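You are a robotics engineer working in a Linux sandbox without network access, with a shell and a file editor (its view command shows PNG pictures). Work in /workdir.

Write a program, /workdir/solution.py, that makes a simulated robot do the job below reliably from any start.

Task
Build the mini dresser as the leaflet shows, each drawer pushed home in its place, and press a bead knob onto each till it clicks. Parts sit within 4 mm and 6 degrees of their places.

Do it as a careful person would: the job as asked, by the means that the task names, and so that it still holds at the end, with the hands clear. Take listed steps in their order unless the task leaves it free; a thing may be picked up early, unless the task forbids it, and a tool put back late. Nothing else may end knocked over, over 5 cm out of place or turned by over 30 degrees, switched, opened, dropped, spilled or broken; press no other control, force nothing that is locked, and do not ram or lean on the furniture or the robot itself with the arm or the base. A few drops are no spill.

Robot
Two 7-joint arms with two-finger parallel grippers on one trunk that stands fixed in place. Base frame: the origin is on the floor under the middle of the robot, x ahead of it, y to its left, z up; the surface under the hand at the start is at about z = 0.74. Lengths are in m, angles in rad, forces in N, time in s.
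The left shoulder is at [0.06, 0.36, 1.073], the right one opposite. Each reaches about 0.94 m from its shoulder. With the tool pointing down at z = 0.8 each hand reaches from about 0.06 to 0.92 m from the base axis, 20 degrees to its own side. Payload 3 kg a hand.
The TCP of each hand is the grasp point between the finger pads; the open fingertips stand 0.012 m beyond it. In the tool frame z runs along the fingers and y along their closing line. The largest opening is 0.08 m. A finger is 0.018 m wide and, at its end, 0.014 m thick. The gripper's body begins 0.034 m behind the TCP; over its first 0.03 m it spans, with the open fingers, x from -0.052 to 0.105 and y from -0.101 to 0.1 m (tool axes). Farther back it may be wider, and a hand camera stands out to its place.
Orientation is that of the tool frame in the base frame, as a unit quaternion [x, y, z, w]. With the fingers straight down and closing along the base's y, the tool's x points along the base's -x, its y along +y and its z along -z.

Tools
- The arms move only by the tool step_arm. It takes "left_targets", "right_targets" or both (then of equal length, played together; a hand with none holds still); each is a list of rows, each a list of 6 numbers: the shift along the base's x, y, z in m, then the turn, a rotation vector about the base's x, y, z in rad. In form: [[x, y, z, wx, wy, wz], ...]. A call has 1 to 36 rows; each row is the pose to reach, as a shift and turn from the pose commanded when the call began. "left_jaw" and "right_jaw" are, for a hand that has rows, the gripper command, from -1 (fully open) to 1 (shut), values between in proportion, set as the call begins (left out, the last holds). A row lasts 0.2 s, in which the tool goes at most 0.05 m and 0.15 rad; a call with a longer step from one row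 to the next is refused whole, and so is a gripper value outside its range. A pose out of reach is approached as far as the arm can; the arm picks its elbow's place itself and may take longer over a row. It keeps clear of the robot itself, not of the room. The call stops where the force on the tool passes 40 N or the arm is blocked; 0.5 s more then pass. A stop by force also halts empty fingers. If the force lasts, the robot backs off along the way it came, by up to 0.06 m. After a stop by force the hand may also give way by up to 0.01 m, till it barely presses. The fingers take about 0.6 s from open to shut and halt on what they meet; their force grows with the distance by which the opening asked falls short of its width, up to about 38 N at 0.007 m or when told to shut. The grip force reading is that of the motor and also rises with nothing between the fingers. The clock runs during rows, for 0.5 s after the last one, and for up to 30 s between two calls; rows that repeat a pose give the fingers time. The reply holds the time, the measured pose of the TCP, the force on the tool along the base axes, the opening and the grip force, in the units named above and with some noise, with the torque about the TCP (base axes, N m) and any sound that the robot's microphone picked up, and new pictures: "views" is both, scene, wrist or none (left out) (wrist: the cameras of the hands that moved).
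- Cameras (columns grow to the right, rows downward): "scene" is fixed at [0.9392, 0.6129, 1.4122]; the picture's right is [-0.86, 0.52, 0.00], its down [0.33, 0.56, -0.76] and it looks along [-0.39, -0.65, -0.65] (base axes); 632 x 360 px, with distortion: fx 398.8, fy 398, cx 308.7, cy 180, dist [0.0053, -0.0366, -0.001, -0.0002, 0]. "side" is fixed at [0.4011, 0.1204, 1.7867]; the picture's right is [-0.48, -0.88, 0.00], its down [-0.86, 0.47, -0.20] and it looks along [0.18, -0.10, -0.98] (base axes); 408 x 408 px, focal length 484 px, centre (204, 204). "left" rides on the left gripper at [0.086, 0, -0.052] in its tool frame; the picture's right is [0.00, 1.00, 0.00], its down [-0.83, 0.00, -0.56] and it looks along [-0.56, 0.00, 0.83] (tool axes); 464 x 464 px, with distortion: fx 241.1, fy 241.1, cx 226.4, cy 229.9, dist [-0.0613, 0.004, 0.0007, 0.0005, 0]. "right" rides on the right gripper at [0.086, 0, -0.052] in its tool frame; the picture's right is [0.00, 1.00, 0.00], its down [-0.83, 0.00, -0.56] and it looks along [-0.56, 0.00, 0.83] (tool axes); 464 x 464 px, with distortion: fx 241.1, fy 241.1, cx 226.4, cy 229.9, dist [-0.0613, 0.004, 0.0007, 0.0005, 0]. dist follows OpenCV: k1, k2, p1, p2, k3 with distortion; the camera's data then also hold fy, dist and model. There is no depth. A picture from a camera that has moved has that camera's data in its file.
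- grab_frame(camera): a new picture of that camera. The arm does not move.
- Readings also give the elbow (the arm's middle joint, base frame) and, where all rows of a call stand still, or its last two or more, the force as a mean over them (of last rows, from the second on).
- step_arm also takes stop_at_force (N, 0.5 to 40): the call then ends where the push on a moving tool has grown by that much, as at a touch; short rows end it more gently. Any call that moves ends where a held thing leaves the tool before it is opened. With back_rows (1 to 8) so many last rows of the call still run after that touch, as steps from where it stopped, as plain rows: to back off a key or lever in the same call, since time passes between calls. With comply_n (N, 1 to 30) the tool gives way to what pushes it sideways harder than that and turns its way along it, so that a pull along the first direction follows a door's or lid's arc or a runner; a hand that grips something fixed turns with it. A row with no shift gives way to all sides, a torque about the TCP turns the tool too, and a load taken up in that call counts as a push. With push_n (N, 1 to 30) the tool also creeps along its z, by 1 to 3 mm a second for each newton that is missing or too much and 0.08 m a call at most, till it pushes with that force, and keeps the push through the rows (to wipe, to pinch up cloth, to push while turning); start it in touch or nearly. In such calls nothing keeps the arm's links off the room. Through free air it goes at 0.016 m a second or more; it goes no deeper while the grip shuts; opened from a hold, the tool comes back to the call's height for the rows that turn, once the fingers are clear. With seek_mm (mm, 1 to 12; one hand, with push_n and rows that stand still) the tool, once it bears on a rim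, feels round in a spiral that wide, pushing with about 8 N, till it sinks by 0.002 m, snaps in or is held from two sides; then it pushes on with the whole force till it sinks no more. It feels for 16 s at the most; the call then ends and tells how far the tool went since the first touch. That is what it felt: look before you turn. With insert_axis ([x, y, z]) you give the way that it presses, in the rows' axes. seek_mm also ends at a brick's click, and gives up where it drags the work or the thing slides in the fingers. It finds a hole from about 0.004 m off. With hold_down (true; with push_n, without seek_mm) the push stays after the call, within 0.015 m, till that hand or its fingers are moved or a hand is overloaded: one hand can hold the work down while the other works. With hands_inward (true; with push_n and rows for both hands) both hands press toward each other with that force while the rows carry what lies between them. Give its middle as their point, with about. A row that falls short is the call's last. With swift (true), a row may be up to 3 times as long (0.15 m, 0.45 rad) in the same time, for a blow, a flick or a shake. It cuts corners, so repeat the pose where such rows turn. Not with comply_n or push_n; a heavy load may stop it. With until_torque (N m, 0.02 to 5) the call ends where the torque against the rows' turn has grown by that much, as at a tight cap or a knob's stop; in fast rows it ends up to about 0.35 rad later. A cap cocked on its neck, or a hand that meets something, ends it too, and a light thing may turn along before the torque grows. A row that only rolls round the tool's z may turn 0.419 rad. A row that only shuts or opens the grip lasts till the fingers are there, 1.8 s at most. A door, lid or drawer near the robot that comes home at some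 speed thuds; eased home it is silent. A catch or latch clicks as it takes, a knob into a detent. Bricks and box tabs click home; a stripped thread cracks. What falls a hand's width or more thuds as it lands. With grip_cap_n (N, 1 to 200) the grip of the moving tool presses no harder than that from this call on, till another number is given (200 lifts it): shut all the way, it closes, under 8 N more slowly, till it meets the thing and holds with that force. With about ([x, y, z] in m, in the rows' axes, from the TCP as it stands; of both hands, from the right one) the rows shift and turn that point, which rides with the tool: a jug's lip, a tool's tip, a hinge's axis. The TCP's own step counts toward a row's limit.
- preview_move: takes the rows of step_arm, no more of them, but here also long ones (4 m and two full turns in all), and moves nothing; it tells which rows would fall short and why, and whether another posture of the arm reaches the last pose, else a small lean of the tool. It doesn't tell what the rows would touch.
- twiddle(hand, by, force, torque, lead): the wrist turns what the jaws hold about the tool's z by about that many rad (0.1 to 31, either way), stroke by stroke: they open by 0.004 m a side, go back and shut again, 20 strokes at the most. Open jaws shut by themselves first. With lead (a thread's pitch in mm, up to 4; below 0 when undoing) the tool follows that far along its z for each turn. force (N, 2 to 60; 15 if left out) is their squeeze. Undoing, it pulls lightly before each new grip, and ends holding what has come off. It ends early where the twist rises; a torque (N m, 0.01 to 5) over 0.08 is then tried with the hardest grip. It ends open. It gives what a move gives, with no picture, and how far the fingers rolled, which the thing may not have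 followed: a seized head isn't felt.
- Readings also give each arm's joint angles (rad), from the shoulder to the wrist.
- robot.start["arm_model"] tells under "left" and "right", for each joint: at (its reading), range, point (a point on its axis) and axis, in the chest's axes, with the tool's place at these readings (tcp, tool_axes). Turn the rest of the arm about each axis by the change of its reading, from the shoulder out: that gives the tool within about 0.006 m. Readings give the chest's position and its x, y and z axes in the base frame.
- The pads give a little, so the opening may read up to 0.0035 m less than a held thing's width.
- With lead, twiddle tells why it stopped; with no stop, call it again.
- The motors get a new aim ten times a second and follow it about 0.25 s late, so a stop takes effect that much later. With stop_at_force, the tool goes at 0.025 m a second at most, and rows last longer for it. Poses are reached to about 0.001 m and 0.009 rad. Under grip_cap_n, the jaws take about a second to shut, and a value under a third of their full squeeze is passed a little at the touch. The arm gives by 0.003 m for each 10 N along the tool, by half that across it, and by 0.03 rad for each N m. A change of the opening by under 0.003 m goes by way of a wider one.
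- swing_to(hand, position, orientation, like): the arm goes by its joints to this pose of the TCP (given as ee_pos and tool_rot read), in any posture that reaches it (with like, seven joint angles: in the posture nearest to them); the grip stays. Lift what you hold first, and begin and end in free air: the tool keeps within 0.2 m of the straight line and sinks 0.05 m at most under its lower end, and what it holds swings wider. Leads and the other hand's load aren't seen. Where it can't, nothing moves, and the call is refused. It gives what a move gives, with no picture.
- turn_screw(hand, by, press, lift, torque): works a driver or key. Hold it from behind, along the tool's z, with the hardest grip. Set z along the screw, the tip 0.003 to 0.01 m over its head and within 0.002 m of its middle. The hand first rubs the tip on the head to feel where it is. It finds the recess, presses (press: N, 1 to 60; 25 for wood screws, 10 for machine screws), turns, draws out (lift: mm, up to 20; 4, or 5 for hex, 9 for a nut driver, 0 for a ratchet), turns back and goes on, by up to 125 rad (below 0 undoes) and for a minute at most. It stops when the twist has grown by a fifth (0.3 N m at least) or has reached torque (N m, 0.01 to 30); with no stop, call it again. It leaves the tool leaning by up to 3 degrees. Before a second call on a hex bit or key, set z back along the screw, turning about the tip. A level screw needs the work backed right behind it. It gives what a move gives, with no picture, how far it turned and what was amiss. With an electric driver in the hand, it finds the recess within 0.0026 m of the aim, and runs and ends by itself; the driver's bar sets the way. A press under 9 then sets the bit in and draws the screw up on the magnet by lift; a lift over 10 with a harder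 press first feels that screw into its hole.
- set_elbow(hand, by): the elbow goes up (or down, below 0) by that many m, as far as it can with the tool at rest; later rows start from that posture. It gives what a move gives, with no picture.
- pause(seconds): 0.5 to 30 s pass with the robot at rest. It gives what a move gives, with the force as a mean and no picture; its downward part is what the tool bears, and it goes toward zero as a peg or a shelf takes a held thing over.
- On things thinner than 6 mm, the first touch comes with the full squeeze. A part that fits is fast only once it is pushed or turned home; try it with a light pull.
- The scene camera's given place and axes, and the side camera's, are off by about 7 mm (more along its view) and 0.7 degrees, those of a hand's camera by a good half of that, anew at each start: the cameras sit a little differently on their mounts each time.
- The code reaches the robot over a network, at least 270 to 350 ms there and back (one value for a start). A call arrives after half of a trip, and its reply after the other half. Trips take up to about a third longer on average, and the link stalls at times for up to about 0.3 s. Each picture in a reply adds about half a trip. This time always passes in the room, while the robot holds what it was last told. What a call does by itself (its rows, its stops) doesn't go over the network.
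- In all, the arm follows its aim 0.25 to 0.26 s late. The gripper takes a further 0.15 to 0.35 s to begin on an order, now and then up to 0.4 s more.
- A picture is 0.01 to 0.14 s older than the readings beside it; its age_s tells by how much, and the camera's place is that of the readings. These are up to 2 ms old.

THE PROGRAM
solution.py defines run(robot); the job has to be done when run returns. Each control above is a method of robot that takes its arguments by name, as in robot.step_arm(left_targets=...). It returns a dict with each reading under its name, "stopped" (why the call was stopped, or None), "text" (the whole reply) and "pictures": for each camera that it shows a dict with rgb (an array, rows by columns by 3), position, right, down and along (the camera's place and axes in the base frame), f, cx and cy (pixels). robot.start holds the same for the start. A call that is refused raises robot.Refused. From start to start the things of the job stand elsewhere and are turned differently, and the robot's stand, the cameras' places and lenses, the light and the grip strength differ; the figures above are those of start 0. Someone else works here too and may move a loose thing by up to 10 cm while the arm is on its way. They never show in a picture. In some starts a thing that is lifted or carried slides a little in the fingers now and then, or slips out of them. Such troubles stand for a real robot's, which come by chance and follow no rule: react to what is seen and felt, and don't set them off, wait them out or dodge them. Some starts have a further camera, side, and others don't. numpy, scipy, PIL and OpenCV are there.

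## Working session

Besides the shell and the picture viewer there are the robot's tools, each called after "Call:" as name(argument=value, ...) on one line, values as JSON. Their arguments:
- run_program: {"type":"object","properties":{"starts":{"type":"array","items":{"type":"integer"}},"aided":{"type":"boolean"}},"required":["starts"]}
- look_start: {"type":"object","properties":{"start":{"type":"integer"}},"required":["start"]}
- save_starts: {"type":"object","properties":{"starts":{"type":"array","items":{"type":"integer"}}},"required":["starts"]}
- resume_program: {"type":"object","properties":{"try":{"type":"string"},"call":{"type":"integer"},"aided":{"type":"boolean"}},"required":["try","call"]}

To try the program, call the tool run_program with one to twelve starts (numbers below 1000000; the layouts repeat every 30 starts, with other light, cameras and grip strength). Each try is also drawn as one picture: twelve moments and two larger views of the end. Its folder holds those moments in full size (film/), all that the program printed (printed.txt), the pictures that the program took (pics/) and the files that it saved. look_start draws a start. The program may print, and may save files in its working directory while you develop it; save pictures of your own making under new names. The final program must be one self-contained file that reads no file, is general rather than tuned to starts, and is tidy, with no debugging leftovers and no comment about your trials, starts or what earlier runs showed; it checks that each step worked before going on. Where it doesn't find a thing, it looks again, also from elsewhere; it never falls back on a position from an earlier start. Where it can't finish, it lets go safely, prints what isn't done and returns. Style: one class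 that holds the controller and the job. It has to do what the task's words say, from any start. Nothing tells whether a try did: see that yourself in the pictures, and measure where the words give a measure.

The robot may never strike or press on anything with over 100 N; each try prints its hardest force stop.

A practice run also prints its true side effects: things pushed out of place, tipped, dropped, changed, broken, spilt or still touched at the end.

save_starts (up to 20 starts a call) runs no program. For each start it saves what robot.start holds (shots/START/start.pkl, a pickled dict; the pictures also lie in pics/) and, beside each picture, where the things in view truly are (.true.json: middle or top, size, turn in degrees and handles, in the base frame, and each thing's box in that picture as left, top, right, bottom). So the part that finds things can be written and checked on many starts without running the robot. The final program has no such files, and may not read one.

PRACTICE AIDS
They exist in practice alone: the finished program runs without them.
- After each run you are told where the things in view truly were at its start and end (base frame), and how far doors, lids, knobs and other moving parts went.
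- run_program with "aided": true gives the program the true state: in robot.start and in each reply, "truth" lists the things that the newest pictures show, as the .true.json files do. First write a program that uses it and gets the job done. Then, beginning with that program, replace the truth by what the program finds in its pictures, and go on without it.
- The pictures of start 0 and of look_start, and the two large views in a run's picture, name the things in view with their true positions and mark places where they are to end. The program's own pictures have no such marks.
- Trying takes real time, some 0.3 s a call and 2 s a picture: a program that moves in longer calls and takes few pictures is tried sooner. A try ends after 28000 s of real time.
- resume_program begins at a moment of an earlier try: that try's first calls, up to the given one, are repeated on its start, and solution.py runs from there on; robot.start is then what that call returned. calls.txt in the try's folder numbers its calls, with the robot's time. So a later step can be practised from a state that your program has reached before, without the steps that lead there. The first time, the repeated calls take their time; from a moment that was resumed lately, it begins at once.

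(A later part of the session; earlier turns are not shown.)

```bash
cd /workdir/w; cat src/a_geo.py src/b_kit.py
```

```text
from contextlib import suppress
from copy import copy
from functools import lru_cache
from itertools import combinations, compress, product, takewhile
from types import SimpleNamespace

import cv2
import numpy as np
from scipy.spatial import ConvexHull
from scipy.spatial.transform import Rotation

MM = 0.001
DEG = np.pi / 180
UNITS = np.repeat([MM, DEG], 3)
X, Y, Z = np.eye(3)
DOWN = np.diag([-1.0, 1.0, -1.0])


# ---------------------------------------------------------------- poses

def frame(position=(0, 0, 0), rotation=np.eye(3)):
    pose = np.eye(4)
    pose[:3, :3], pose[:3, 3] = rotation, position
    return pose


def twist(vector):
    """Pose from a shift and a rotation vector."""
    return frame(vector[:3], cv2.Rodrigues(np.array(vector[3:], float))[0])


def at(x=0.0, y=0.0, z=0.0, yaw=0.0, pitch=0.0, roll=0.0):
    """Pose from millimetres and degrees."""
    return frame(np.array([x, y, z]) * MM, Rotation.from_euler('ZYX', [yaw, pitch, roll], degrees=True).as_matrix())


def tool(x=0.0, y=0.0, z=0.0, yaw=0.0, tilt=0.0, roll=0.0):
    """Hand pointing down, turned by yaw, then leaned towards +x by tilt and towards +y by roll (mm, degrees)."""
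    turn = Rotation.from_euler('XYZ', [roll, -tilt, yaw], degrees=True).as_matrix()
    return frame(np.array([x, y, z]) * MM, turn @ DOWN)


def coordinates(pose, middle):
    """The arguments of tool for a pose, with the yaw within half a turn of middle."""
    roll, tilt, yaw = Rotation.from_matrix(pose[:3, :3] @ DOWN).as_euler('XYZ', degrees=True)
    return np.r_[pose[:3, 3] / MM, (yaw - middle + 180) % 360 + middle - 180, -tilt, roll]


def inverse(pose):
    return frame(-pose[:3, 3] @ pose[:3, :3], pose[:3, :3].T)


def apply(pose, points):
    return np.asarray(points) @ pose[:3, :3].T + pose[:3, 3]


def moved(pose, shift):
    return frame(pose[:3, 3] + shift, pose[:3, :3])


def raised(pose, height):
    return moved(pose, height * MM * Z)


def gap(start, end):
    """Shift and rotation vector that lead from one pose to another."""
    return np.r_[end[:3, 3] - start[:3, 3], Rotation.from_matrix(end[:3, :3] @ start[:3, :3].T).as_rotvec()]


def stepped(pose, step):
    """A pose changed by a shift and a rotation vector, as gap gives them."""
    return frame(pose[:3, 3] + step[:3], twist(step)[:3, :3] @ pose[:3, :3])


def offset(reference, pose):
    """Shift in mm and turn in degrees of a pose, in the axes of a reference."""
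    return gap(np.eye(4), inverse(reference) @ pose) / UNITS


def apart(one, other):
    """Distance in mm and angle in degrees between two poses."""
    return np.linalg.norm(offset(one, other).reshape(2, 3), axis=1)


def unit(vectors):
    return vectors / (np.linalg.norm(vectors, axis=-1, keepdims=True) + 1e-12)


# ---------------------------------------------------------------- shapes

# Typical log(R/G), log(G/B) of each material.
CHROMA = {'wood': (0.17, 0.23), 'white': (0.02, -0.05), 'yellow': (0.09, 0.69), 'orange': (0.45, 0.53),
          'teal': (-0.69, 0.1), 'blue': (-0.52, -0.47), 'purple': (0.35, -0.58), 'pink': (0.6, -0.33),
          'brown': (0.38, 0.1), 'groove': (0.09, 0.69), 'hand': (0.0, 0.0)}
PAINTS = list(CHROMA)


def solid(corners, paint, faces=None):
    """Convex body with corners in mm; faces may give the paint of the two faces across one axis."""
    corners = np.array(corners, float) * MM
    planes = np.unique(ConvexHull(corners).equations.round(7) + 0.0, axis=0)
    touches = np.abs(corners @ planes[:, :3].T + planes[:, 3]) < 1e-6
    edges = [(corners[i], corners[j]) for i, j in combinations(range(len(corners)), 2)
             if (touches[i] & touches[j]).sum() > 1]
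    paints = np.full(len(planes), PAINTS.index(paint))
    if faces:
        paints[np.abs(planes[:, :3] @ faces[0]) > 0.99] = PAINTS.index(faces[1])
    return SimpleNamespace(corners=corners, planes=planes, edges=np.array(edges), paints=paints)


def box(x, y, z, paint, faces=None):
    """Each extent is a (low, high) pair or a half width."""
    return solid(list(product(*[span if np.ndim(span) else (-span, span) for span in (x, y, z)])), paint, faces)


def thing(name, paint, solids, **more):
    corners = np.vstack([body.corners for body in solids])
    outline = np.vstack([np.linspace(a, b, int(np.linalg.norm(b - a) / (4 * MM)) + 2)
                         for body in solids for a, b in body.edges])
    return SimpleNamespace(name=name, paint=paint, solids=solids, corners=corners, outline=outline, pose=None,
                           loose=False, handled=False, oriented=False,
                           radius=np.linalg.norm(corners, axis=1).max(), **more)


def cast(things, origin, rays):
    """First surface met by each unit ray: distance, index of the thing, paint and normal."""
    hit = SimpleNamespace(depth=np.full(len(rays), 9.0), index=np.full(len(rays), -1),
                          paint=np.zeros(len(rays), int), normal=np.zeros((len(rays), 3)))
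    for index, item in enumerate(things):
        start, local = apply(inverse(item.pose), origin), rays @ item.pose[:3, :3]
        near = np.flatnonzero(start @ start - (local @ start) ** 2 < item.radius ** 2)
        local = local[near]
        for body in item.solids if len(near) else ():
            slope = local @ body.planes[:, :3].T + 1e-12
            reach = -(body.planes[:, :3] @ start + body.planes[:, 3]) / slope
            enter = np.where(slope < 0, reach, -9.0)
            first = enter.max(1)
            met = (first > 0) & (first < np.where(slope < 0, 9.0, reach).min(1)) & (first < hit.depth[near])
            face, ray = enter[met].argmax(1), near[met]
            hit.depth[ray], hit.index[ray], hit.paint[ray] = first[met], index, body.paints[face]
            hit.normal[ray] = body.planes[face, :3] @ item.pose[:3, :3].T
    return hit


def clearance(movers, things):
    """Least distance between two groups of things, up to 2 cm; negative where they overlap."""
    least = 0.02
    for pair in product(movers, things):
        if np.linalg.norm(pair[0].pose[:3, 3] - pair[1].pose[:3, 3]) < pair[0].radius + pair[1].radius + least:
            for one, other in pair, pair[::-1]:
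                points = apply(inverse(one.pose) @ other.pose, other.outline)
                points = points[((points > one.corners.min(0) - least) & (points < one.corners.max(0) + least)).all(1)]
                for body in one.solids if len(points) else ():
                    least = min(least, (points @ body.planes[:, :3].T + body.planes[:, 3]).max(1).min())
    return least


# ---------------------------------------------------------------- pictures

MOUNT = frame([0.0863, 0, -0.0518], Rotation.from_euler('ZY', [90, 0], degrees=True).as_matrix())
MOUNT[:3, :3] = Rotation.from_euler('Y', -34.22, degrees=True).as_matrix() @ MOUNT[:3, :3]


def viewpoint(target, distance, yaw=0.0, lean=0.0):
    """Tool pose whose camera looks at a point from a distance in mm."""
    pose = at(yaw=yaw) @ tool(tilt=lean)
    return moved(pose, target - apply(pose @ MOUNT, distance * MM * Z))


def project(view, points, camera=None):
    """Pixels of points in the base frame; points far outside the field of view are sent off the picture."""
    camera = view.camera if camera is None else camera
    local = (points - camera[:3, 3]) @ camera[:3, :3]
    x, y = np.clip(local[:, :2] / np.maximum(local[:, 2:], 1e-4), -1.5, 1.5).T
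    k1, k2, p1, p2, k3 = view.distortion
    r = x * x + y * y
    radial = 1 + r * (k1 + r * (k2 + r * k3))
    return np.c_[x * radial + 2 * p1 * x * y + p2 * (r + 2 * x * x),
                 y * radial + 2 * p2 * x * y + p1 * (r + 2 * y * y)] * view.focal + view.centre


def sight(view, pixels):
    """Unit rays through pixels, in the base frame."""
    flat = ((np.reshape(pixels, (-1, 1, 2)) - view.centre) / view.focal).astype(np.float64)
    flat = cv2.undistortPoints(flat, np.eye(3), view.distortion).reshape(-1, 2)
    return unit(np.c_[flat, np.ones(len(flat))]) @ view.camera[:3, :3].T


def on_level(view, pixels, height):
    """Where the rays through pixels meet a level plane."""
    rays, origin = sight(view, pixels), view.camera[:3, 3]
    return origin + rays * ((height - origin[2]) / np.minimum(rays[:, 2], -0.02))[:, None]


def develop(picture):
    """A picture with its lens data, its camera's given pose, and its log-chroma planes, balanced on the board."""
    rgb = cv2.GaussianBlur(picture['rgb'].astype(np.float32), (0, 0), 0.7)
    logs = np.log(cv2.GaussianBlur(rgb, (0, 0), 0.7) + 4)
    chroma = logs[..., :2] - logs[..., 1:]
    wooden = (np.abs(chroma - CHROMA['wood']) < 0.11).all(2)
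    level = np.median(rgb.max(2))
    if wooden.mean() > 0.03:
        chroma += np.float32(CHROMA['wood']) - np.median(chroma[wooden], 0)
        level = np.percentile(rgb[wooden].max(1), 70)
    chroma *= 0.7 / np.maximum(np.linalg.norm(chroma, axis=2, keepdims=True), 0.7)
    left, _, right = np.linalg.svd(np.array([picture['right'], picture['down'], picture['along']]).T)
    given = frame(picture['position'], left @ right)
    return SimpleNamespace(rgb=rgb, chroma=chroma, level=level, given=given, camera=given,
                           size=np.array(rgb.shape[1::-1]), centre=np.array([picture['cx'], picture['cy']]),
                           focal=np.array([picture['f'], picture.get('fy', picture['f'])]),
                           distortion=np.array(picture.get('dist', np.zeros(5)), float), blind=[], masks={})


def find_edges(view, item, others, reach):
    """Pairs the visible edges of a thing with the edges in the picture within reach pixels of them.

    Returns points in the thing's frame, the pixels found for them, the edge normals there,
    and how many points were looked for.
    """
    edges = np.vstack([body.edges for body in item.solids])
    ends = project(view, apply(item.pose, edges.reshape(-1, 3))).reshape(-1, 2, 2)
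    length = np.linalg.norm(ends[:, 1] - ends[:, 0], axis=1)
    counts = np.where(length < 4, 0, np.clip(length / 4, 3, 30)).astype(int)
    which = np.repeat(np.arange(len(edges)), counts)
    share = np.concatenate([np.arange(1, count + 1) / (count + 1) for count in counts])
    direction = edges[which, 1] - edges[which, 0]
    local = edges[which, 0] + share[:, None] * direction
    points, tangent, origin = apply(item.pose, local), unit(direction) @ item.pose[:3, :3].T, view.camera[:3, 3]
    pixels, distance = project(view, points), np.linalg.norm(points - origin, axis=1)
    aside = unit(np.cross(tangent, points - origin)) * (1.3 * distance / view.focal[0])[:, None]
    scene = [item] + others + view.blind
    on, before, after = (cast(scene, origin, unit(points + side * aside - origin)) for side in (0, -1, 1))
    mine = [(hit.index == 0) & (hit.depth < distance + 0.02) for hit in (before, after)]
    step = np.array(list(CHROMA.values()))
    step = step[after.paint] - step[before.paint]
    contrast = np.linalg.norm(step, axis=1)
    differ = ((before.paint != after.paint) | ((before.normal * after.normal).sum(1) < 0.8)
              | (np.abs(before.depth - after.depth) > 0.02))
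    keep = ((on.depth > distance - 0.7 * MM) & (mine[0] | mine[1]) & differ
            & (pixels > 4).all(1) & (pixels < view.size - 5).all(1))
    for hit in before, after:
        keep &= (hit.index == 0) | (hit.depth > distance - 3 * MM)
    if reach > 2.5 and (keep & (contrast > 0.3)).sum() > 0.3 * keep.sum():
        keep &= contrast > 0.3
    local, points, pixels, step, contrast = (a[keep] for a in (local, points, pixels, step, contrast))
    if not keep.any():
        return local, pixels, pixels, 0
    along = unit(project(view, points + tangent[keep] * 1e-4) - pixels)
    normal = along[:, ::-1] * [1, -1]
    normal *= np.sign(((project(view, points + aside[keep]) - pixels) * normal).sum(1))[:, None]

    offsets = np.arange(-reach - 2, reach + 2.01, 0.5)

    def profile(image):
        line = pixels[:, None] + offsets[:, None] * normal[:, None]
        return np.mean([cv2.remap(image, (line + side * along[:, None]).astype(np.float32), None, cv2.INTER_CUBIC,
                                  borderMode=cv2.BORDER_REPLICATE) for side in (-1, 0, 1)], 0)

    rgb, chroma = profile(view.rgb), profile(view.chroma)
    slope = np.linalg.norm(rgb[:, 2:] - rgb[:, :-2], axis=2)[:, 2:-2]
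    peak = (slope[:, 1:-1] >= slope[:, :-2]) & (slope[:, 1:-1] >= slope[:, 2:]) & (slope[:, 1:-1] > 2.5)
    fitting = ((chroma[:, 8:] - chroma[:, :-8]) * step[:, None]).sum(2) / (contrast[:, None] ** 2 + 1e-9)
    fitting = np.where(contrast[:, None] > 0.3, np.clip(fitting - 0.05, 0, 0.6), 1)
    merit = peak * np.sqrt(slope[:, 1:-1]) * fitting * np.exp(-0.5 * (offsets[4:-4] / reach) ** 2)
    row, best = np.arange(len(merit)), merit.argmax(1)
    a, b, c = (slope[row, best + i] for i in range(3))
    shift = offsets[4:-4][best] + 0.25 * (a - c) / np.minimum(a - 2 * b + c, -1e-6)
    found = merit[row, best] > 0
    return local[found], (pixels + shift[:, None] * normal)[found], normal[found], len(found)


def solve(misfit, spread, guess, scale):
    """Robust least squares for pixel misfits, with a prior of the given spread about zero."""
    free = np.flatnonzero(spread)
    guess = guess.copy()
    errors = misfit(guess)
    slopes = np.array([(misfit(guess + 1e-6 * np.eye(len(guess))[i]) - errors) * 1e6 for i in free])
    prior, change = 1 / np.asarray(spread)[free] ** 2, np.zeros(len(free))
    for width in scale * np.array([3, 2, 1.5, 1, 1, 1]):
        weighted = slopes / (1 + ((errors + change @ slopes) / width) ** 2) / max(scale, 0.7) ** 2
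        change = -np.linalg.solve(weighted @ slopes.T + np.diag(prior), weighted @ errors + prior * guess[free])
    guess[free] += change
    return guess


# ---------------------------------------------------------------- the kit

def clipped(a, b, cut_a, cut_b):
    """Outline of a rectangle with half sizes a and b whose corners are cut off."""
    return [(u * s, v * t) for u, v in ((a, b - cut_b), (a - cut_a, b)) for s in (-1, 1) for t in (-1, 1)]


def grooves(level, half):
    """The four grooves of the plinth or the top, as dark marks on its face."""
    z = (level - 0.02, level + 0.02)
    return ([box((-45.5, 35.5), (y - half, y + half), z, 'groove') for y in (-60.5, 0, 60.5)]
            + [box((41.5 - half, 41.5 + half), 64, z, 'groove')])


def panel_shape(half, rails=()):
    body = solid([(x, y, z) for x, z in clipped(half, 57, 2, 2) for y in (-2.5, 2.5)], 'wood', (Y, 'purple'))
    return [body] + [solid([(x * end, y * side, z) for x, z in ((34, -4), (27.5, 1)) for end in (-1, 1)
                            for y in (2.5, 8.5)], 'wood') for side in rails]


def drawer_shape(paint):
    return [box((-37.5, -32.5), 27, 21, paint), box((42.5, 45.5), 26, (-21, 14), paint),
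            box((-32.5, 45.5), (23, 26), (-21, 14), paint), box((-32.5, 45.5), (-26, -23), (-21, 14), paint),
            box((-32.5, 42.5), 23, (-20.9, -18), paint, (Z, 'white')), box((-44.8, -37.5), 2.1, 2.1, 'brown')]


def bead_shape():
    rings = ((8.5, 8.1), (-5, 8.1), (-8.6, 5.7))
    return [solid([(x, y, z) for x, r in rings for y, z in clipped(r, r, 0.586 * r, 0.586 * r)], 'brown')]


def make_kit():
    """The parts by name. Each has its seat in the plinth's frame: top centre, x to the back, y to the left."""
    shelf = [solid([(x, y, z) for x, y in clipped(41.5, 27, 7, 2.5) for z in (-2.5, 2.5)], 'wood', (Z, 'white'))]
    top = [box(53, 76, 6, 'yellow'), box(6.5, 22, (6, 21), 'wood')] + grooves(-6, 5.5)
    kit = [thing('plinth', 'yellow', [box(53, 76, (-18, 0), 'yellow')] + grooves(0, 3), seat=at(), rest=18),
           thing('back panel', 'purple', panel_shape(63.5), seat=at(41.5, 0, 43, yaw=90), rest=57),
           thing('right panel', 'purple', panel_shape(40, [1]), seat=at(-5, -60.5, 43), rest=57),
           thing('middle panel', 'purple', panel_shape(40, [1, -1]), seat=at(-5, 0, 43), rest=57),
           thing('left panel', 'purple', panel_shape(40, [-1]), seat=at(-5, 60.5, 43), rest=57),
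           thing('right shelf', 'white', shelf, seat=at(-3.5, -30.25, 46.5), rest=11.5),
           thing('left shelf', 'white', shelf, seat=at(-3.5, 30.25, 46.5), rest=11.5),
           thing('top', 'yellow', top, seat=at(0, 0, 98), rest=6)]
    places = {'pink': (30.25, 21), 'teal': (-30.25, 21), 'orange': (30.25, 70), 'blue': (-30.25, 70)}
    kit += [thing(f'{paint} drawer', paint, drawer_shape(paint), seat=at(-6.5, y, z), rest=21)
            for paint, (y, z) in places.items()]
    kit += [thing(f'{paint} knob', 'brown', bead_shape(), seat=at(-53, y, z), rest=8.1)
            for paint, (y, z) in places.items()]
    return {part.name: part for part in kit}


@lru_cache(None)
def hand_shape(opening):
    """The gripper with its camera and wrist, in the tool frame; opening in mm."""
    half = opening / 2
    shank = ((9.5, 1, -7), (9.5, 15, -7), (12, 3, -35), (12, 28, -35))
    fingers = [body for side in (-1, 1) for body in (
        box(9.5, sorted((side * half, side * (half + 14))), (-7, 12), 'hand'),
        solid([(x * end, side * (half + y), z) for x, y, z in shank for end in (-1, 1)], 'hand'))]
    palm = solid([(x * end, y, z) for x, z in ((20, -34), (30, -90)) for end in (-1, 1) for y in (-101, 101)], 'hand')
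    camera = solid([(x, y, z) for x, z in ((96, -46), (113, -70), (95, -83), (77, -59)) for y in (-13, 13)], 'hand')
    return thing('hand', 'hand', fingers + [palm, camera, box((-52, -20), 17, (-90, -43), 'hand'),
                                            box(50, 50, (-240, -90), 'hand')])
```

```bash
cd /workdir/w; cat src/c_fit.py; sed -n 1,260p src/d_robot.py
```

```text
# ---------------------------------------------------------------- finding and measuring

# Doubt about the pose of a flat part that may lie propped up on something.
PROPPED = (5, 5, 8, 6, 6, 4)


def refine(item, views, others, spread, reaches=(6, 3, 1.5, 1.5)):
    """Moves a thing onto its edges in the pictures; spread is its doubt in mm and degrees along its own axes.

    Returns the share of its visible edges that were found in place.
    """
    spread = spread * UNITS
    prior, guess, support = item.pose, np.zeros(6), 0.0
    for reach in reaches:
        found = [find_edges(view, item, others, reach) for view in views]

        def misfit(change):
            pose = prior @ twist(change)
            return np.concatenate([((project(view, apply(pose, local)) - pixels) * normals).sum(1)
                                   for view, (local, pixels, normals, _) in zip(views, found)])

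        guess = solve(misfit, spread, guess, max(0.35, reach / 5))
        item.pose = prior @ twist(guess)
        support = (np.abs(misfit(guess)) < 0.8).sum() / max(sum(edges[3] for edges in found), 12)
    return support


def paint_mask(view, paint):
    """True where a picture shows this paint."""
    if paint not in view.masks:
        a, b = view.chroma[..., 0], view.chroma[..., 1]
        light = np.clip(view.rgb.max(2), 0, 255).astype(np.uint8)
        if paint == 'white':
            mask = np.linalg.norm(view.chroma - CHROMA['white'], axis=2) < 0.14
        elif paint == 'brown':
            mask = (light < 0.57 * view.level) & (a > b + 0.02) & (a > 0.15) & (b > -0.08) & (a < 0.58)
        else:
            hues = np.array([np.arctan2(*CHROMA[name][::-1]) for name in PAINTS[2:8]])
            mask = np.cos(np.arctan2(b, a)[..., None] - hues).argmax(2) == PAINTS.index(paint) - 2
            mask &= np.hypot(a, b) > (0.53 if paint in ('yellow', 'orange') else 0.35)
            if paint == 'yellow':
                mask &= light > 0.55 * cv2.dilate(light, np.ones((7, 7)))
        view.masks[paint] = mask
    return view.masks[paint]


def overlap(item, view, others):
    """How well a thing accounts for its paint in the picture, from 0 to 1."""
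    corners = project(view, apply(item.pose, item.corners))
    low, high = corners.min(0), corners.max(0)
    margin = 0.1 * (high - low).max()
    low, high = np.maximum(low - margin, 0).astype(int), np.minimum(high + margin, view.size).astype(int)
    if (high - low < 5).any():
        return 0.0
    step = int(np.sqrt((high - low).prod() / 1500)) + 1
    pixels = np.mgrid[low[0]:high[0]:step, low[1]:high[1]:step].reshape(2, -1).T
    hit = cast([item] + others + view.blind, view.camera[:3, 3], sight(view, pixels))
    due = (hit.index == 0) & (hit.paint == PAINTS.index(item.paint))
    seen = paint_mask(view, item.paint)[pixels[:, 1], pixels[:, 0]] & (hit.index <= 0)
    return (due & seen).sum() / max((due | seen).sum(), 30)


def halves(view, pixels, floor):
    """Splits a patch in which two things may touch."""
    flat = on_level(view, pixels, floor)[:, :2]
    flat -= flat.mean(0)
    first = flat @ np.linalg.eigh(flat.T @ flat)[1][:, 1] > 0
    for _ in range(8):
        one, other = flat[first].mean(0), flat[~first].mean(0)
        first = (flat - (one + other) / 2) @ (one - other) > 0
    return [pixels[first], pixels[~first]]


def patches(view, paint, others, floor):
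    """Pixels of each patch of a paint that the other things do not account for."""
    labels = cv2.connectedComponents(paint_mask(view, paint).astype(np.uint8), connectivity=4)[1]
    for label in 1 + np.flatnonzero(np.bincount(labels.ravel())[1:] > 25):
        whole = np.argwhere(labels == label)[:, ::-1]
        for pixels in [whole] + (halves(view, whole, floor) if paint == 'yellow' else []):
            sample = pixels[::len(pixels) // 100 + 1]
            if (cast(others + view.blind, view.camera[:3, 3], sight(view, sample)).index < 0).mean() > 0.4:
                yield pixels


def standing_guesses(item, view, pixels, floor):
    """Poses of a panel on edge whose top edge bounds a patch."""
    foot = view.camera[:2, 3]
    flat = (on_level(view, pixels, floor + 2 * item.rest * MM)[:, :2] - foot).astype(np.float32)
    hull = cv2.approxPolyDP(cv2.convexHull(flat), 4 * MM, True)[:, 0]
    a, b = max(zip(hull, np.roll(hull, -1, 0)), key=lambda side: np.linalg.det(side))
    along = unit(b - a)
    middle = foot + (a + b) / 2 + 3 * MM * along[::-1] * [1, -1]
    if abs(np.linalg.norm(b - a) / np.ptp(item.corners[:, 0]) - 1) > 0.25:
        return []
    along *= np.sign(along @ item.seat[:2, 0])
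    return [at(*middle / MM, floor / MM + item.rest, np.arctan2(along[1], along[0]) / DEG)]


def lying_guesses(item, view, pixels, floor):
    """Poses of a thing at rest, one for each turn, whose outline is centred on a patch."""
    def middle(points):
        hull = cv2.moments(cv2.convexHull(points.astype(np.float32)))
        return on_level(view, np.array([hull['m10'], hull['m01']]) / (hull['m00'] + 1e-9), level)[0], hull['m00']

    level = floor + item.rest * MM
    centre, area = middle(pixels)
    guesses = []
    for yaw in range(-180, 180, 10):
        pose = moved(at(yaw=yaw), centre)
        drawn, due = middle(project(view, apply(pose, item.corners)))
        if 0.45 < area / (due + 1) < 1.5:
            guesses.append(moved(pose, centre - drawn))
    return guesses


def spot(item, view, others, floor, allowed=lambda position: True):
    """Searches a whole picture for a thing at rest. Returns a score from 0 to 1 and the best pose."""
    trial, found = copy(item), [(0.0, None)]
    standing = item.paint == 'purple'

    def rated(pose):
        trial.pose = pose
        return overlap(trial, view, others)

    for pixels in patches(view, item.paint, others, floor):
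        guesses = (standing_guesses if standing else lying_guesses)(item, view, pixels, floor)
        if guesses and allowed(guesses[0][:3, 3]):
            guess = max(guesses, key=rated)
            for yaw in [0] if standing else range(0, 360, 45 if item.paint == 'brown' else 180):
                if rated(guess @ at(yaw=yaw)) > 0.3:
                    support = refine(trial, [view], others, (8, 8, 1, 0, 0, 15), (10, 5, 2.5, 1.5))
                    if item.name == 'top' or item.paint == 'white' and item.handled:
                        support = refine(trial, [view], others, PROPPED, (8, 5, 2.5, 1.5, 1.5))
                    found.append((support * overlap(trial, view, others), trial.pose))
    return max(found, key=lambda pair: pair[0])


def calibrate(views, plinth):
    """Fits the camera's error on its mount together with the plinth's place. Returns the error and the support."""
    spread = np.r_[(4, 4, 7, 0.8, 0.8, 0.8) * UNITS, (20, 20, 0, 0, 0, 5) * UNITS]
    prior, guess = plinth.pose, np.zeros(12)
    for reach in 16, 8, 4, 2, 1.5:
        found = [find_edges(view, plinth, [], reach) for view in views]

        def misfit(change):
            mount, pose = twist(change[:6]), prior @ twist(change[6:])
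            return np.concatenate([((project(view, apply(pose, local), view.given @ mount) - pixels) * normals).sum(1)
                                   for view, (local, pixels, normals, _) in zip(views, found)])

        guess = solve(misfit, spread, guess, max(0.3, reach / 5))
        plinth.pose = prior @ twist(guess[6:])
        for view in views:
            view.camera = view.given @ twist(guess[:6])
    return twist(guess[:6]), (np.abs(misfit(guess)) < 0.8).sum() / max(sum(edges[3] for edges in found), 12)


def shade(view, pose, points):
    """Mean brightness at points given in mm in a thing's frame."""
    pixels = project(view, apply(pose, np.array(points) * MM)).astype(np.float32)
    return cv2.remap(view.rgb, pixels[None], None, cv2.INTER_LINEAR, borderMode=cv2.BORDER_REPLICATE).mean()


# ---------------------------------------------------------------- the robot

BOARD_HEIGHT = 0.748
ATTEMPTS = 4
FOUND = 0.3
FRONT = (-180, 40)
KNOB_GRIP = tool(-7.7, 0, 8.5, *FRONT)
HANDOVERS = (-160, 0), (-185, 0), (-170, -50), (-170, 50)


class DresserBuilder:
    """The left hand assembles. The right hand watches it and passes it the parts that lie on the right.

    A step that goes wrong raises RuntimeError and is begun again from what the cameras then show.
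    """

    def __init__(self, robot):
        self.robot = robot
        self.kit = make_kit()
        self.plinth = self.kit['plinth']
        self.built, self.clicked = [], False
        self.left, self.right = self.hands = [
            SimpleNamespace(name=name, side=side, mount=np.eye(4), bias=np.zeros(3), load=None)
            for name, side in (('left', 1), ('right', -1))]
        self.read(robot.start)
        for hand in self.hands:
            shift = offset(hand.pose @ MOUNT, develop(robot.start['pictures'][hand.name]).given)[:3]
            hand.lens = MOUNT @ at(*shift * (np.abs(shift) > 2))
            self.view(hand, robot.start)
            hand.aim = hand.pose

    # ------------------------------------------------------------ moving

    def read(self, reply):
        self.text = reply['text']
        if 'snap' in self.text or 'pop' in self.text:
            self.clicked = self.text.rfind('snap') > self.text.rfind('pop')
        for hand in self.hands:
            turn = Rotation.from_quat(reply[f'{hand.name}_tool_rot']).as_matrix()
            hand.force = np.array(reply[f'{hand.name}_wrist_force'])
            hand.opening = reply[f'{hand.name}_gripper_width'] / MM
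            self.update(hand, frame(reply[f'{hand.name}_ee_pos'] + hand.bias, turn))

    @staticmethod
    def update(hand, pose):
        hand.pose = pose
        if hand.load:
            hand.load.pose = pose @ hand.hold

    @staticmethod
    def route(hand, poses, pace, eased=True):
        """Poses that lead through the given ones, at most pace mm and a fifth as many degrees apart."""
        stops, path = [coordinates(pose, -70 * hand.side) for pose in poses], []
        for start, end in zip(stops, stops[1:]):
            rows = max(np.linalg.norm(end[:3] - start[:3]) / pace, np.abs(end[3:] - start[3:]).sum() / 8)
            if rows > 0.001:
                share = np.linspace(0, 1, int(rows * (1.5 if eased else 1)) + 2)[1:]
                share = share * share * (3 - 2 * share) if eased else share
                path += [tool(*(start + part * (end - start))) for part in share]
        return path or poses[-1:]

    def play(self, hand, path, **options):
        """Sends a path to the arm and keeps track of the commanded pose. Returns whether it ended at a touch."""
        while path:
            rows = list(takewhile(lambda row: np.linalg.norm(row[3:]) < 2.8, (gap(hand.aim, p) for p in path[:36])))
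            reply = self.robot.step_arm(**{f'{hand.name}_targets': [row.tolist() for row in rows]}, **options)
            self.read(reply)
            touched, reached = 'changed by as much as was asked' in self.text, path[len(rows) - 1]
            astray = bool(reply['stopped']) or (apart(reached, hand.pose) > (5, 3)).any()
            if touched:
                line = unit(rows[-1][:3])
                hand.aim = moved(hand.aim, line * (line @ gap(hand.aim, hand.pose)[:3]))
            elif astray:
                hand.aim = hand.pose
                self.mark('short', hand.name, self.text)  #DBG
            else:
                hand.aim, path = reached, path[len(rows):]
                if np.linalg.norm(hand.force) < 2 and np.abs(rows[-1][:3]).max() > 3 * MM:
                    hand.aim = stepped(hand.aim, gap(hand.aim, hand.pose) / 4)
            self.mark('aim', hand.name, hand.aim, hand.pose, touched)  #DBG
            if hand.load and (hand.opening < hand.width - 2.5 or 'left the tool' in self.text):
                part, hand.load = hand.load, None
                part.loose = True
                self.read(self.robot.pause(seconds=1))
                raise RuntimeError(f'the {part.name} slipped out of the fingers')
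            if reply['stopped'] and not touched:
                raise RuntimeError(f'the {hand.name} arm was stopped')
            if touched or astray:
                return touched
        return False

    def move(self, hand, *poses, pace=45, **options):
        return self.play(hand, self.route(hand, [hand.aim, *poses], pace), **options)

    def feel(self, hand, goal, force, pace):
        """Goes straight towards a pose, pace mm a row, till the given force is met."""
        return self.play(hand, self.route(hand, [hand.aim, goal], pace, eased=False), stop_at_force=force)

    def trim(self, hand, goal):
        """Gently closes the measured gap to a pose near by."""
        for _ in range(2):
            if ((apart(hand.pose, goal) < (0.6, 0.3)).all()
                    or self.feel(hand, stepped(hand.aim, gap(hand.pose, goal)), 4, 1.2)):
                return

    def creep(self, goal, force):
        """Pushes the left hand towards the dresser's back in short steps, giving way to what presses from the side.

        Returns whether it got to the goal, or a knob clicked, before the push passed the given force.
        """
        hand, axes = self.left, self.plinth.pose[:3, :3]
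        for _ in range(30):
            way, felt = gap(hand.pose, goal)[:3] @ axes / MM, hand.force @ axes
            self.mark('creep', way, felt)  #DBG
            if way[0] < 0.4 or self.clicked:
                return True
            if felt[0] < -force:
                break
            aside = np.where(np.abs(felt) > 1.5, 0.12 * felt, 0.6 * way)
            self.play(hand, [moved(hand.aim, axes @ np.clip([way[0], *aside[1:]], -0.8, 0.8) * MM)] * 2)
        return False

    @staticmethod
    def jaw(hand, opening):
        return {} if opening is None else {f'{hand.name}_jaw': 1 - opening / 40}

    def open(self, hand, opening):
        """Sets the fingers' opening in mm; 0 grips."""
        hand.load = None
        self.play(hand, [hand.aim] * 2, **self.jaw(hand, opening))

    @staticmethod
    def body(hand, pose=None, opening=0):
        shape = copy(hand_shape(round(max(opening, hand.opening) if pose is None else opening)))
        shape.pose = hand.pose if pose is None else pose
        return shape

    def around(self, *parts):
        """The located parts other than these."""
        return [other for other in self.kit.values()
                if other.pose is not None and not other.loose and not any(other is part for part in parts)]

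    def room(self, hand, pose, opening, ignore=None):
        """Clearance in mm of the hand and its load at a pose."""
        movers = [self.body(hand, pose, opening)]
        if hand.load:
            movers.append(copy(hand.load))
            movers[1].pose = pose @ hand.hold
        things = self.around(hand.load, ignore) + [self.body(other) for other in self.hands if other is not hand]
        lowest = min(apply(mover.pose, mover.corners)[:, 2].min() for mover in movers)
        return min(clearance(movers, things), lowest - self.floor() + 8 * MM) / MM

    def travel(self, hand, goal, opening=None):
        """Goes to a pose by the lowest way that is free."""
        if (apart(hand.aim, goal) < 1).all() and (opening is None or abs(opening - hand.opening) < 2):
            return False
        widest = max(hand.opening, opening or 0)
        margin = min(self.room(hand, hand.aim, widest), self.room(hand, goal, widest), 9) - 1
        start, end = (coordinates(pose, -70 * hand.side) for pose in (hand.aim, goal))
        ways = [[goal]]
        for height in max(start[2], end[2]) + np.array([0, 25, 55, 95, 140]):
            up, over = (tool(*stop[:2], height, *stop[3:]) for stop in (start, end))
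            turn = (start[3:] + end[3:]) / 2
            ways += [[up, *corner, over, goal] for corner in (
                [], [tool(start[0], end[1], height, *turn)], [tool(end[0], start[1], height, *turn)])]
        for way in ways:
            if all(self.room(hand, pose, widest) > margin for pose in self.route(hand, [hand.aim, *way], 12, False)):
                return self.move(hand, *way, **self.jaw(hand, opening))
        raise RuntimeError(f'the {hand.name} hand has no free way')

    def reaches(self, hand, *poses):
        path = self.route(hand, [hand.aim, *poses], 45, False)
        rows = [gap(hand.aim, pose).tolist() for pose in path[::-4][::-1]]
        try:
            return 'fall short' not in self.robot.preview_move(**{f'{hand.name}_targets': rows})['text']
        except self.robot.Refused:
            return False

    # ------------------------------------------------------------ looking

    def floor(self):
        return BOARD_HEIGHT if self.plinth.pose is None else self.plinth.pose[2, 3] - self.plinth.rest * MM

    def site(self, x, y, z):
        """A point given in mm from the middle of the plinth's upper face."""
        return apply(self.plinth.pose, np.array([x, y, z]) * MM)

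    def suited(self, near, far):
        """A value between those that suit a plinth near to the robot and one far from it."""
        return np.interp(self.plinth.pose[0, 3], (0.54, 0.7), (near, far))

    def seat(self, part):
        return self.plinth.pose @ part.seat

    def on_board(self, position):
        x, y, _ = apply(inverse(self.plinth.pose), position) / MM
        return -330 < x < 95 and abs(y) < 480

    def view(self, hand, reply):
        view = develop(reply['pictures'][hand.name])
        view.camera = view.given @ hand.mount
        pose = view.given @ inverse(hand.lens)
        hand.bias = hand.bias + gap(hand.pose, pose)[:3]
        self.update(hand, pose)
        view.blind = [self.body(other) for other in self.hands]
        self.seen = getattr(self, 'seen', 0) + 1; view.number = self.seen; self.mark('view', view.number, hand.name, view.camera, [(h.pose, h.opening) for h in self.hands])  #DBG
        return view

    def look(self, hand, goal=None, opening=None):
        if goal is not None:
            self.travel(hand, goal, opening)
        return self.view(hand, self.robot.grab_frame(camera=hand.name))

    def fit(self, part, views, spread, reaches=(6, 3, 1.5, 1.5)):
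        """Measures a part that is about where it is thought to be. Returns whether the pictures show it there."""
        before, others = part.pose, self.around(part)
        score = refine(part, views, others, spread, reaches) * max(overlap(part, view, others) for view in views)
        self.note('fit', part, before, score, views)  #DBG
        if score < FOUND:
            part.pose = before
        return score >= FOUND

    def register(self, view):
        """Measures the plinth anew; what is built on it goes along."""
        before = self.plinth.pose
        if self.fit(self.plinth, [view], (1, 1, 0, 0, 0, 0.5), (4, 2, 1.5)):
            for part in self.built:
                part.pose = self.plinth.pose @ inverse(before) @ part.pose

    def watch(self):
        """Pictures from both hands, the right one's brought into line with the left one's by the plinth."""
        near, far = self.look(self.left), self.look(self.right)
        self.register(near)
        plinth = copy(self.plinth)
        if refine(plinth, [far], self.around(self.plinth), (1, 1, 1, 0, 0, 0), (4, 2, 1.5)) > FOUND:
            far.camera = moved(far.camera, gap(plinth.pose, self.plinth.pose)[:3])
        self.mark('anchor', far.number, far.camera)  #DBG
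        return [near, far]

    def spot(self, part, view):
        """Searches a picture for a part at rest. Returns whether it was found."""
        others = self.around(part)
        levels = [self.floor()] + ([self.site(0, 0, 96)[2]] if part.name == 'top' and part.handled else [])
        score, pose = max((spot(part, view, others, level, self.on_board) for level in levels), key=lambda pair: pair[0])
        if score > 1.4 * FOUND:
            before = part.pose  #DBG
            part.pose, part.loose, part.oriented = pose, False, part.paint != 'brown'
            self.note('spot', part, before, score, [view])  #DBG
        return score > 1.4 * FOUND

    def search(self, hand, parts, outlooks=()):
        """Looks over the hand's half of the board till the parts are found."""
        sweep = [viewpoint(self.site(x, y * hand.side, 0), distance, yaw * hand.side, -10) for x, y, distance, yaw in (
            (-130, 60, 280, 0), (-60, 270, 270, 0), (-60, 180, 250, -40), (-130, -90, 240, -30), (-170, 250, 240, 0))]
        for part in parts:
            part.loose = True
        for outlook in [*outlooks, *sweep]:
            view = self.look(hand, outlook, 80)
```

```bash
cd /workdir/w; sed -n 260,520p src/d_robot.py
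```

```text
            view = self.look(hand, outlook, 80)
            parts = [part for part in parts if not self.spot(part, view)]
            if not parts:
                return
        raise RuntimeError('could not find the ' + ', '.join(part.name for part in parts))

    def survey(self):
        """Finds the plinth, feels its height, and measures on it each hand camera's true place."""
        for x, y in (420, 0), (480, 0), (380, 60), (440, -100):
            posts = {'left': tool(x, 330 + y, 1080, -15), 'right': tool(x + 30, y - 280, 1070, 28)}
            views = {hand.name: self.look(hand, posts[hand.name], 80) for hand in self.hands}
            score, pose = max((spot(self.plinth, view, [], BOARD_HEIGHT) for view in views.values()),
                              key=lambda pair: pair[0])
            if score > 1.5 * FOUND:
                break
        else:
            raise RuntimeError('could not find the plinth')
        self.plinth.pose = pose @ at(yaw=0 if pose[0, 0] > 0 else 180)
        self.travel(self.right, self.plinth.pose @ tool(z=35))
        if not self.feel(self.right, self.plinth.pose @ tool(z=-5), 3, 1.3):
            raise RuntimeError('could not feel the plinth')
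        self.plinth.pose[2, 3] = self.right.pose[2, 3] - 12 * MM
        self.move(self.right, raised(self.right.aim, 50))
        lean, back = self.suited(0, 14), self.suited(-20, -5)
        for hand in self.right, self.left:
            rounds = [views[hand.name]] + [
                self.look(hand, viewpoint(self.site(0, 0, 0), distance, yaw * hand.side, tilt))
                for distance, yaw, tilt in ((270, 0, back), (255, 45, lean), (225, 0, lean), (255, -90, 0))]
            hand.mount, support = calibrate(rounds, self.plinth)
            self.note('cal', self.plinth, None, support, rounds); self.mark('mount', hand.name, hand.mount)  #DBG
            if support < 0.4:
                raise RuntimeError(f'the {hand.name} camera could not be calibrated')
            if hand is self.right:
                self.park()

    def find_carcass(self):
        """Finds the panels, shelves and top. The uprights stand in their racks in the order in which they go in."""
        parts = [self.kit[name] for name in ('top', 'back panel', 'left panel', 'middle panel', 'right panel',
                                             'right shelf', 'left shelf')]
        self.search(self.left, parts, [viewpoint(self.site(*point), *stand) for point, stand in (
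            ((0, 130, 20), (230, 0, 0)), ((-20, 220, 20), (260, -35, -10)), ((-20, 200, 20), (260, 35, -5)))])
        uprights, shelves = parts[2:5], parts[5:]
        for part, pose in zip(uprights, sorted((part.pose for part in uprights), key=lambda pose: -pose[1, 3])):
            part.pose = pose
        for part, pose in zip(shelves, sorted((part.pose for part in shelves), key=lambda pose: pose[0, 3])):
            part.pose = pose

    # ------------------------------------------------------------ handling

    def locate(self, hand, part):
        """Measures a part from above before it is gripped; searches for it if it is no longer there."""
        view = self.look(hand)
        play = {'brown': (5, 5, 0, 0, 0, 8), 'purple': (4, 3, 0.3, 1, 0.2, 2),
                'yellow': PROPPED}.get(part.paint, (5, 5, 1, 0.5, 0.5, 5))
        if not (self.fit(part, [view], play) or self.spot(part, view)):
            part.loose = True
            if hand is self.left and part.paint not in ('yellow', 'white', 'purple'):
                raise RuntimeError(f'the {part.name} is not where it was put')
            self.search(hand, [part], [viewpoint(part.pose[:3, 3], 260, 0, -10)])
        elif part.paint == 'brown':
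            self.orient_knob(part, view)

    def choose_grip(self, hand, part, grips):
        """The first of the grips that is free and within reach: the tool's pose, the width and the opening for it."""
        for grip, width, opening in grips(part):
            goal = part.pose @ grip
            fingers = self.body(hand, goal, opening)
            goal = moved(goal, Z * max(self.floor() + 1.5 * MM - apply(goal, fingers.corners)[:, 2].min(), 0))
            yaw = coordinates(goal, -70 * hand.side)[3]
            if (abs(yaw + 70 * hand.side) < 165 and goal[2, 2] < -0.7
                    and all(self.room(hand, raised(goal, height), opening, part) > 3 for height in (0, 20, 40, 65))
                    and self.reaches(hand, raised(goal, 65), goal)):
                return goal, width, opening
        raise RuntimeError(f'the {part.name} lies where it cannot be gripped')

    def pick(self, hand, part, grips, lift, stand_off=np.eye(4)):
        """Grips a part and lifts it. The grips are a function of the part, as its pose may change."""
        if hand.load is part:
            return
        if part.loose:
            self.search(hand, [part], [viewpoint(part.pose[:3, 3], 260, 0, -10)])
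        goal, width, opening = self.choose_grip(hand, part, grips)
        for _ in range(6):
            self.travel(hand, raised(goal, 65) @ stand_off, opening)
            self.locate(hand, part)
            before, (goal, width, opening) = goal, self.choose_grip(hand, part, grips)
            if (apart(before, goal) < (10, 10)).all():
                break
        else:
            raise RuntimeError(f'the {part.name} does not stay in one place')
        self.move(hand, raised(goal, 45))
        self.move(hand, raised(goal, 5), pace=7, stop_at_force=4)
        self.trim(hand, goal)
        if apart(hand.pose, goal)[0] < 4:
            self.open(hand, 0)
        if abs(hand.opening - width) > 3:
            self.open(hand, opening)
            self.move(hand, raised(hand.aim, 60))
            raise RuntimeError(f'the fingers did not close on the {part.name}')
        self.take(hand, part, goal, opening)
        self.move(hand, raised(hand.aim, lift), pace=12)

    @staticmethod
    def take(hand, part, goal, opening):
        """Notes how a part sits in the fingers, which were sent to a goal and have centred it between them."""
        miss = offset(hand.pose, goal)
        hand.hold = hand.grip = at(miss[0], 0, miss[2]) @ inverse(goal) @ part.pose
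        hand.load, hand.width, hand.source, hand.clear = part, hand.opening, part.pose, opening
        part.handled = True

    def gauge(self, hand, views):
        """Measures how the load sits in the fingers. Returns how far it has slid, in mm and degrees."""
        part = hand.load
        across = np.abs(hand.hold[1, :3]) > 0.7
        spread = np.r_[np.where(across, 0.7, 5), np.where(across, 5, 0.7)]
        if part.paint == 'brown':
            spread = np.array([2, 0.3, 0.4, 0, 1, 0.5])
        if not (self.fit(part, views, spread, (10, 5, 2.5, 1.5)) or self.fit(part, views, 3 * spread, (24, 12, 6, 3, 1.5))):
            raise RuntimeError(f'the {part.name} is not seen in the fingers')
        hand.hold = inverse(hand.pose) @ part.pose
        self.mark('slid', part.name, offset(hand.grip, hand.hold))  #DBG
        return apart(hand.grip, hand.hold)

    @staticmethod
    def bearing(hand, pose):
        """The tool pose that puts the load at a pose."""
        return pose @ inverse(hand.hold)

    def lower(self, hand, target, height, pace=2):
        """Lowers the load from a height onto a pose. Returns whether it got there; if not, lifts it again."""
        self.move(hand, self.bearing(hand, raised(target, height)), pace=15)
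        self.trim(hand, self.bearing(hand, raised(target, height)))
        self.feel(hand, self.bearing(hand, raised(target, -2)), 4, pace)
        self.mark('lower', hand.load.name, offset(target, hand.load.pose), hand.force)  #DBG
        if hand.load.pose[2, 3] - target[2, 3] < 2 * MM:
            return True
        self.move(hand, self.bearing(hand, raised(target, height + 4)), pace=10)
        return False

    def release(self, hand, lift=50):
        self.open(hand, hand.clear)
        self.move(hand, raised(hand.aim, lift), pace=25)

    def back_off(self, opening):
        """Lets go at the dresser's front and draws the left hand straight back."""
        self.open(self.left, opening)
        self.move(self.left, moved(self.left.aim, -30 * MM * self.plinth.pose[:3, 0]), pace=15)

    def set_down(self, hand, target):
        """Puts the load down gently, on whatever it meets first."""
        part = hand.load
        self.travel(hand, self.bearing(hand, raised(target, 22)))
        if not self.feel(hand, self.bearing(hand, raised(target, 5)), 3, 3):
            self.feel(hand, self.bearing(hand, raised(target, -2)), 3, 1.3)
        self.release(hand)
        part.pose = target

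    def confirm(self, part, views, play):
        """Checks that a part sits in its place; play is the freedom that it has there."""
        if not self.fit(part, views, play):
            raise RuntimeError(f'the {part.name} is not seen in its place')
        if (apart(self.seat(part), part.pose) > (3, 4)).any():
            raise RuntimeError(f'the {part.name} is not home')

    # ------------------------------------------------------------ the steps

    @staticmethod
    def nudges(step):
        """Offsets to try in turn, in two directions."""
        return step * np.array([(0, 0), (0, 0), (0, 1), (0, -1), (-1, 0), (1, 0), (-1, 1), (-1, -1), (1, 1), (1, -1),
                                (-2, 0), (2, 0), (0, 2), (0, -2)])

    def park(self):
        self.travel(self.right, self.plinth.pose @ tool(self.suited(-40, -130), -300, 190))

    def stand_guard(self):
        """Puts the right hand where its camera sees the dresser from the side."""
        self.travel(self.right, viewpoint(self.site(0, 0, 45), 410, self.suited(72, 55), self.suited(27, 33)), 80)

    def stand_panel(self, part):
        hand = self.left
        grips = ([tool(self.suited(25, 42), 0, 35, 180, self.suited(0, -10))] if part.name == 'back panel'
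                 else [tool(-12, 0, 35, 0, tilt) for tilt in (self.suited(6, 14), 0)])
        self.pick(hand, part, lambda _: [(grip, 5, 24) for grip in grips], 45, at(y=-30))
        self.stand_guard()
        self.travel(hand, self.bearing(hand, self.seat(part) @ at(x=-14, z=41)))
        for shift in self.nudges(0.9):
            self.gauge(hand, self.watch())
            if self.lower(hand, self.seat(part) @ at(*shift), 18):
                self.release(hand, 55)
                return self.confirm(part, self.watch(), (1.5, 1, 1, 1.5, 1, 1))
        raise RuntimeError(f'the {part.name} does not go into its groove')

    def bay(self, part, views):
        """A shelf's or drawer's seat, centred between the two uprights as they stand."""
        seat, sway = self.seat(part), []
        for name in 'middle panel', 'left panel' if part.seat[1, 3] > 0 else 'right panel':
            panel = self.kit[name]
            self.fit(panel, views, (0.5, 0.7, 0, 0.7, 0, 0.4), (3, 1.5, 1.5))
            front = np.array([-40 * MM, 0, part.seat[2, 3] - panel.seat[2, 3]])
            sway.append(apply(inverse(self.seat(panel)) @ panel.pose, front)[1] / MM)
        self.mark('sway', part.name, sway)  #DBG
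        return seat @ at(y=np.clip(np.mean(sway), -2, 2))

    def entered(self, part):
        """Whether a shelf or drawer already lies in its bay, short of home."""
        x, y, z, *turn = offset(self.seat(part), part.pose)
        return self.left.load is not part and not part.loose and x > -42 and max(abs(y), abs(z), *np.abs(turn)) < 5

    def shelf_grips(self, part):
        """Grips at one end; a shelf is the same both ways round, and one close to the robot is taken by its far end."""
        part.pose = part.pose @ at(yaw=0 if (part.pose[0, 0] > 0) == (part.pose[0, 3] > 0.49) else 180)
        return [(tool(-37.5, 0, 4, 0, tilt), 54, 78) for tilt in (14, 11, 8)]

    def enter_shelf(self, part):
        hand = self.left
        self.pick(hand, part, self.shelf_grips, 15)
        self.stand_guard()
        self.travel(hand, self.bearing(hand, self.seat(part) @ at(x=-100, z=4)))
        for dz, dy in self.nudges(1.2):
            views = self.watch()
            self.gauge(hand, views)
            bay = self.bay(part, views) @ at(0, dy, 2.5 + dz)
            self.move(hand, self.bearing(hand, bay @ at(x=-88)), pace=10)
            self.feel(hand, self.bearing(hand, bay @ at(x=-22)), 4, 4)
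            self.mark('enter', part.name, offset(self.seat(part), part.pose), hand.force)  #DBG
            if offset(bay, part.pose)[0] > -25:
                self.move(hand, raised(hand.aim, -1.7 - dz), pace=1.5)
                return self.back_off(68)
            self.move(hand, self.bearing(hand, bay @ at(x=-100)), pace=15)
        raise RuntimeError(f'the {part.name} does not go onto its rails')

    def slide_shelf(self, part):
        hand = self.left
        if not self.entered(part):
            self.enter_shelf(part)
        self.travel(hand, self.seat(part) @ tool(-95, 0, 7.5, 0, 22), 10)
        self.move(hand, self.seat(part) @ tool(-59, 0, 7.5, 0, 22), pace=7, stop_at_force=4)
        self.creep(self.seat(part) @ tool(-55.3, 0, 7.5, 0, 22), 2)
        self.move(hand, self.seat(part) @ tool(-100, 0, 25, 0, 22), pace=25)
        part.pose = self.seat(part)
        self.confirm(part, self.watch(), (3, 0.7, 0.5, 0.5, 0.5, 1))

    def top_grips(self, part):
        grips = [(tool(0, 0, 20, yaw), 13 if yaw % 180 else 44, 36 if yaw % 180 else 68) for yaw in (0, 90, 180, 270)]
        return sorted(grips, key=lambda grip: abs(coordinates(part.pose @ grip[0], -70)[3] + 60) - 2 * grip[1])

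    def orient_top(self, part):
        """Shows the top's underside to the right camera, to learn on which side its back groove runs."""
        hand = self.left
        yaw = coordinates(hand.aim, -70)[3]
        for lean in 38, 50:
            self.travel(hand, self.plinth.pose @ tool(-145, 25, 75, np.clip(90 * round(yaw / 90), -180, 0), 0, -lean))
            view = self.look(self.right)
            self.fit(part, [view], (5, 5, 5, 2, 2, 2))
            back, front = (shade(view, part.pose, [(x + dx, y, -6) for dx in (-1.5, 0, 1.5)
                                                   for y in (-40, -30, -20, 20, 30, 40)]) for x in (41.5, -41.5))
            self.mark('under', back, front)  #DBG
            if min(back, front) < 0.85 * max(back, front):
                break
        else:
```

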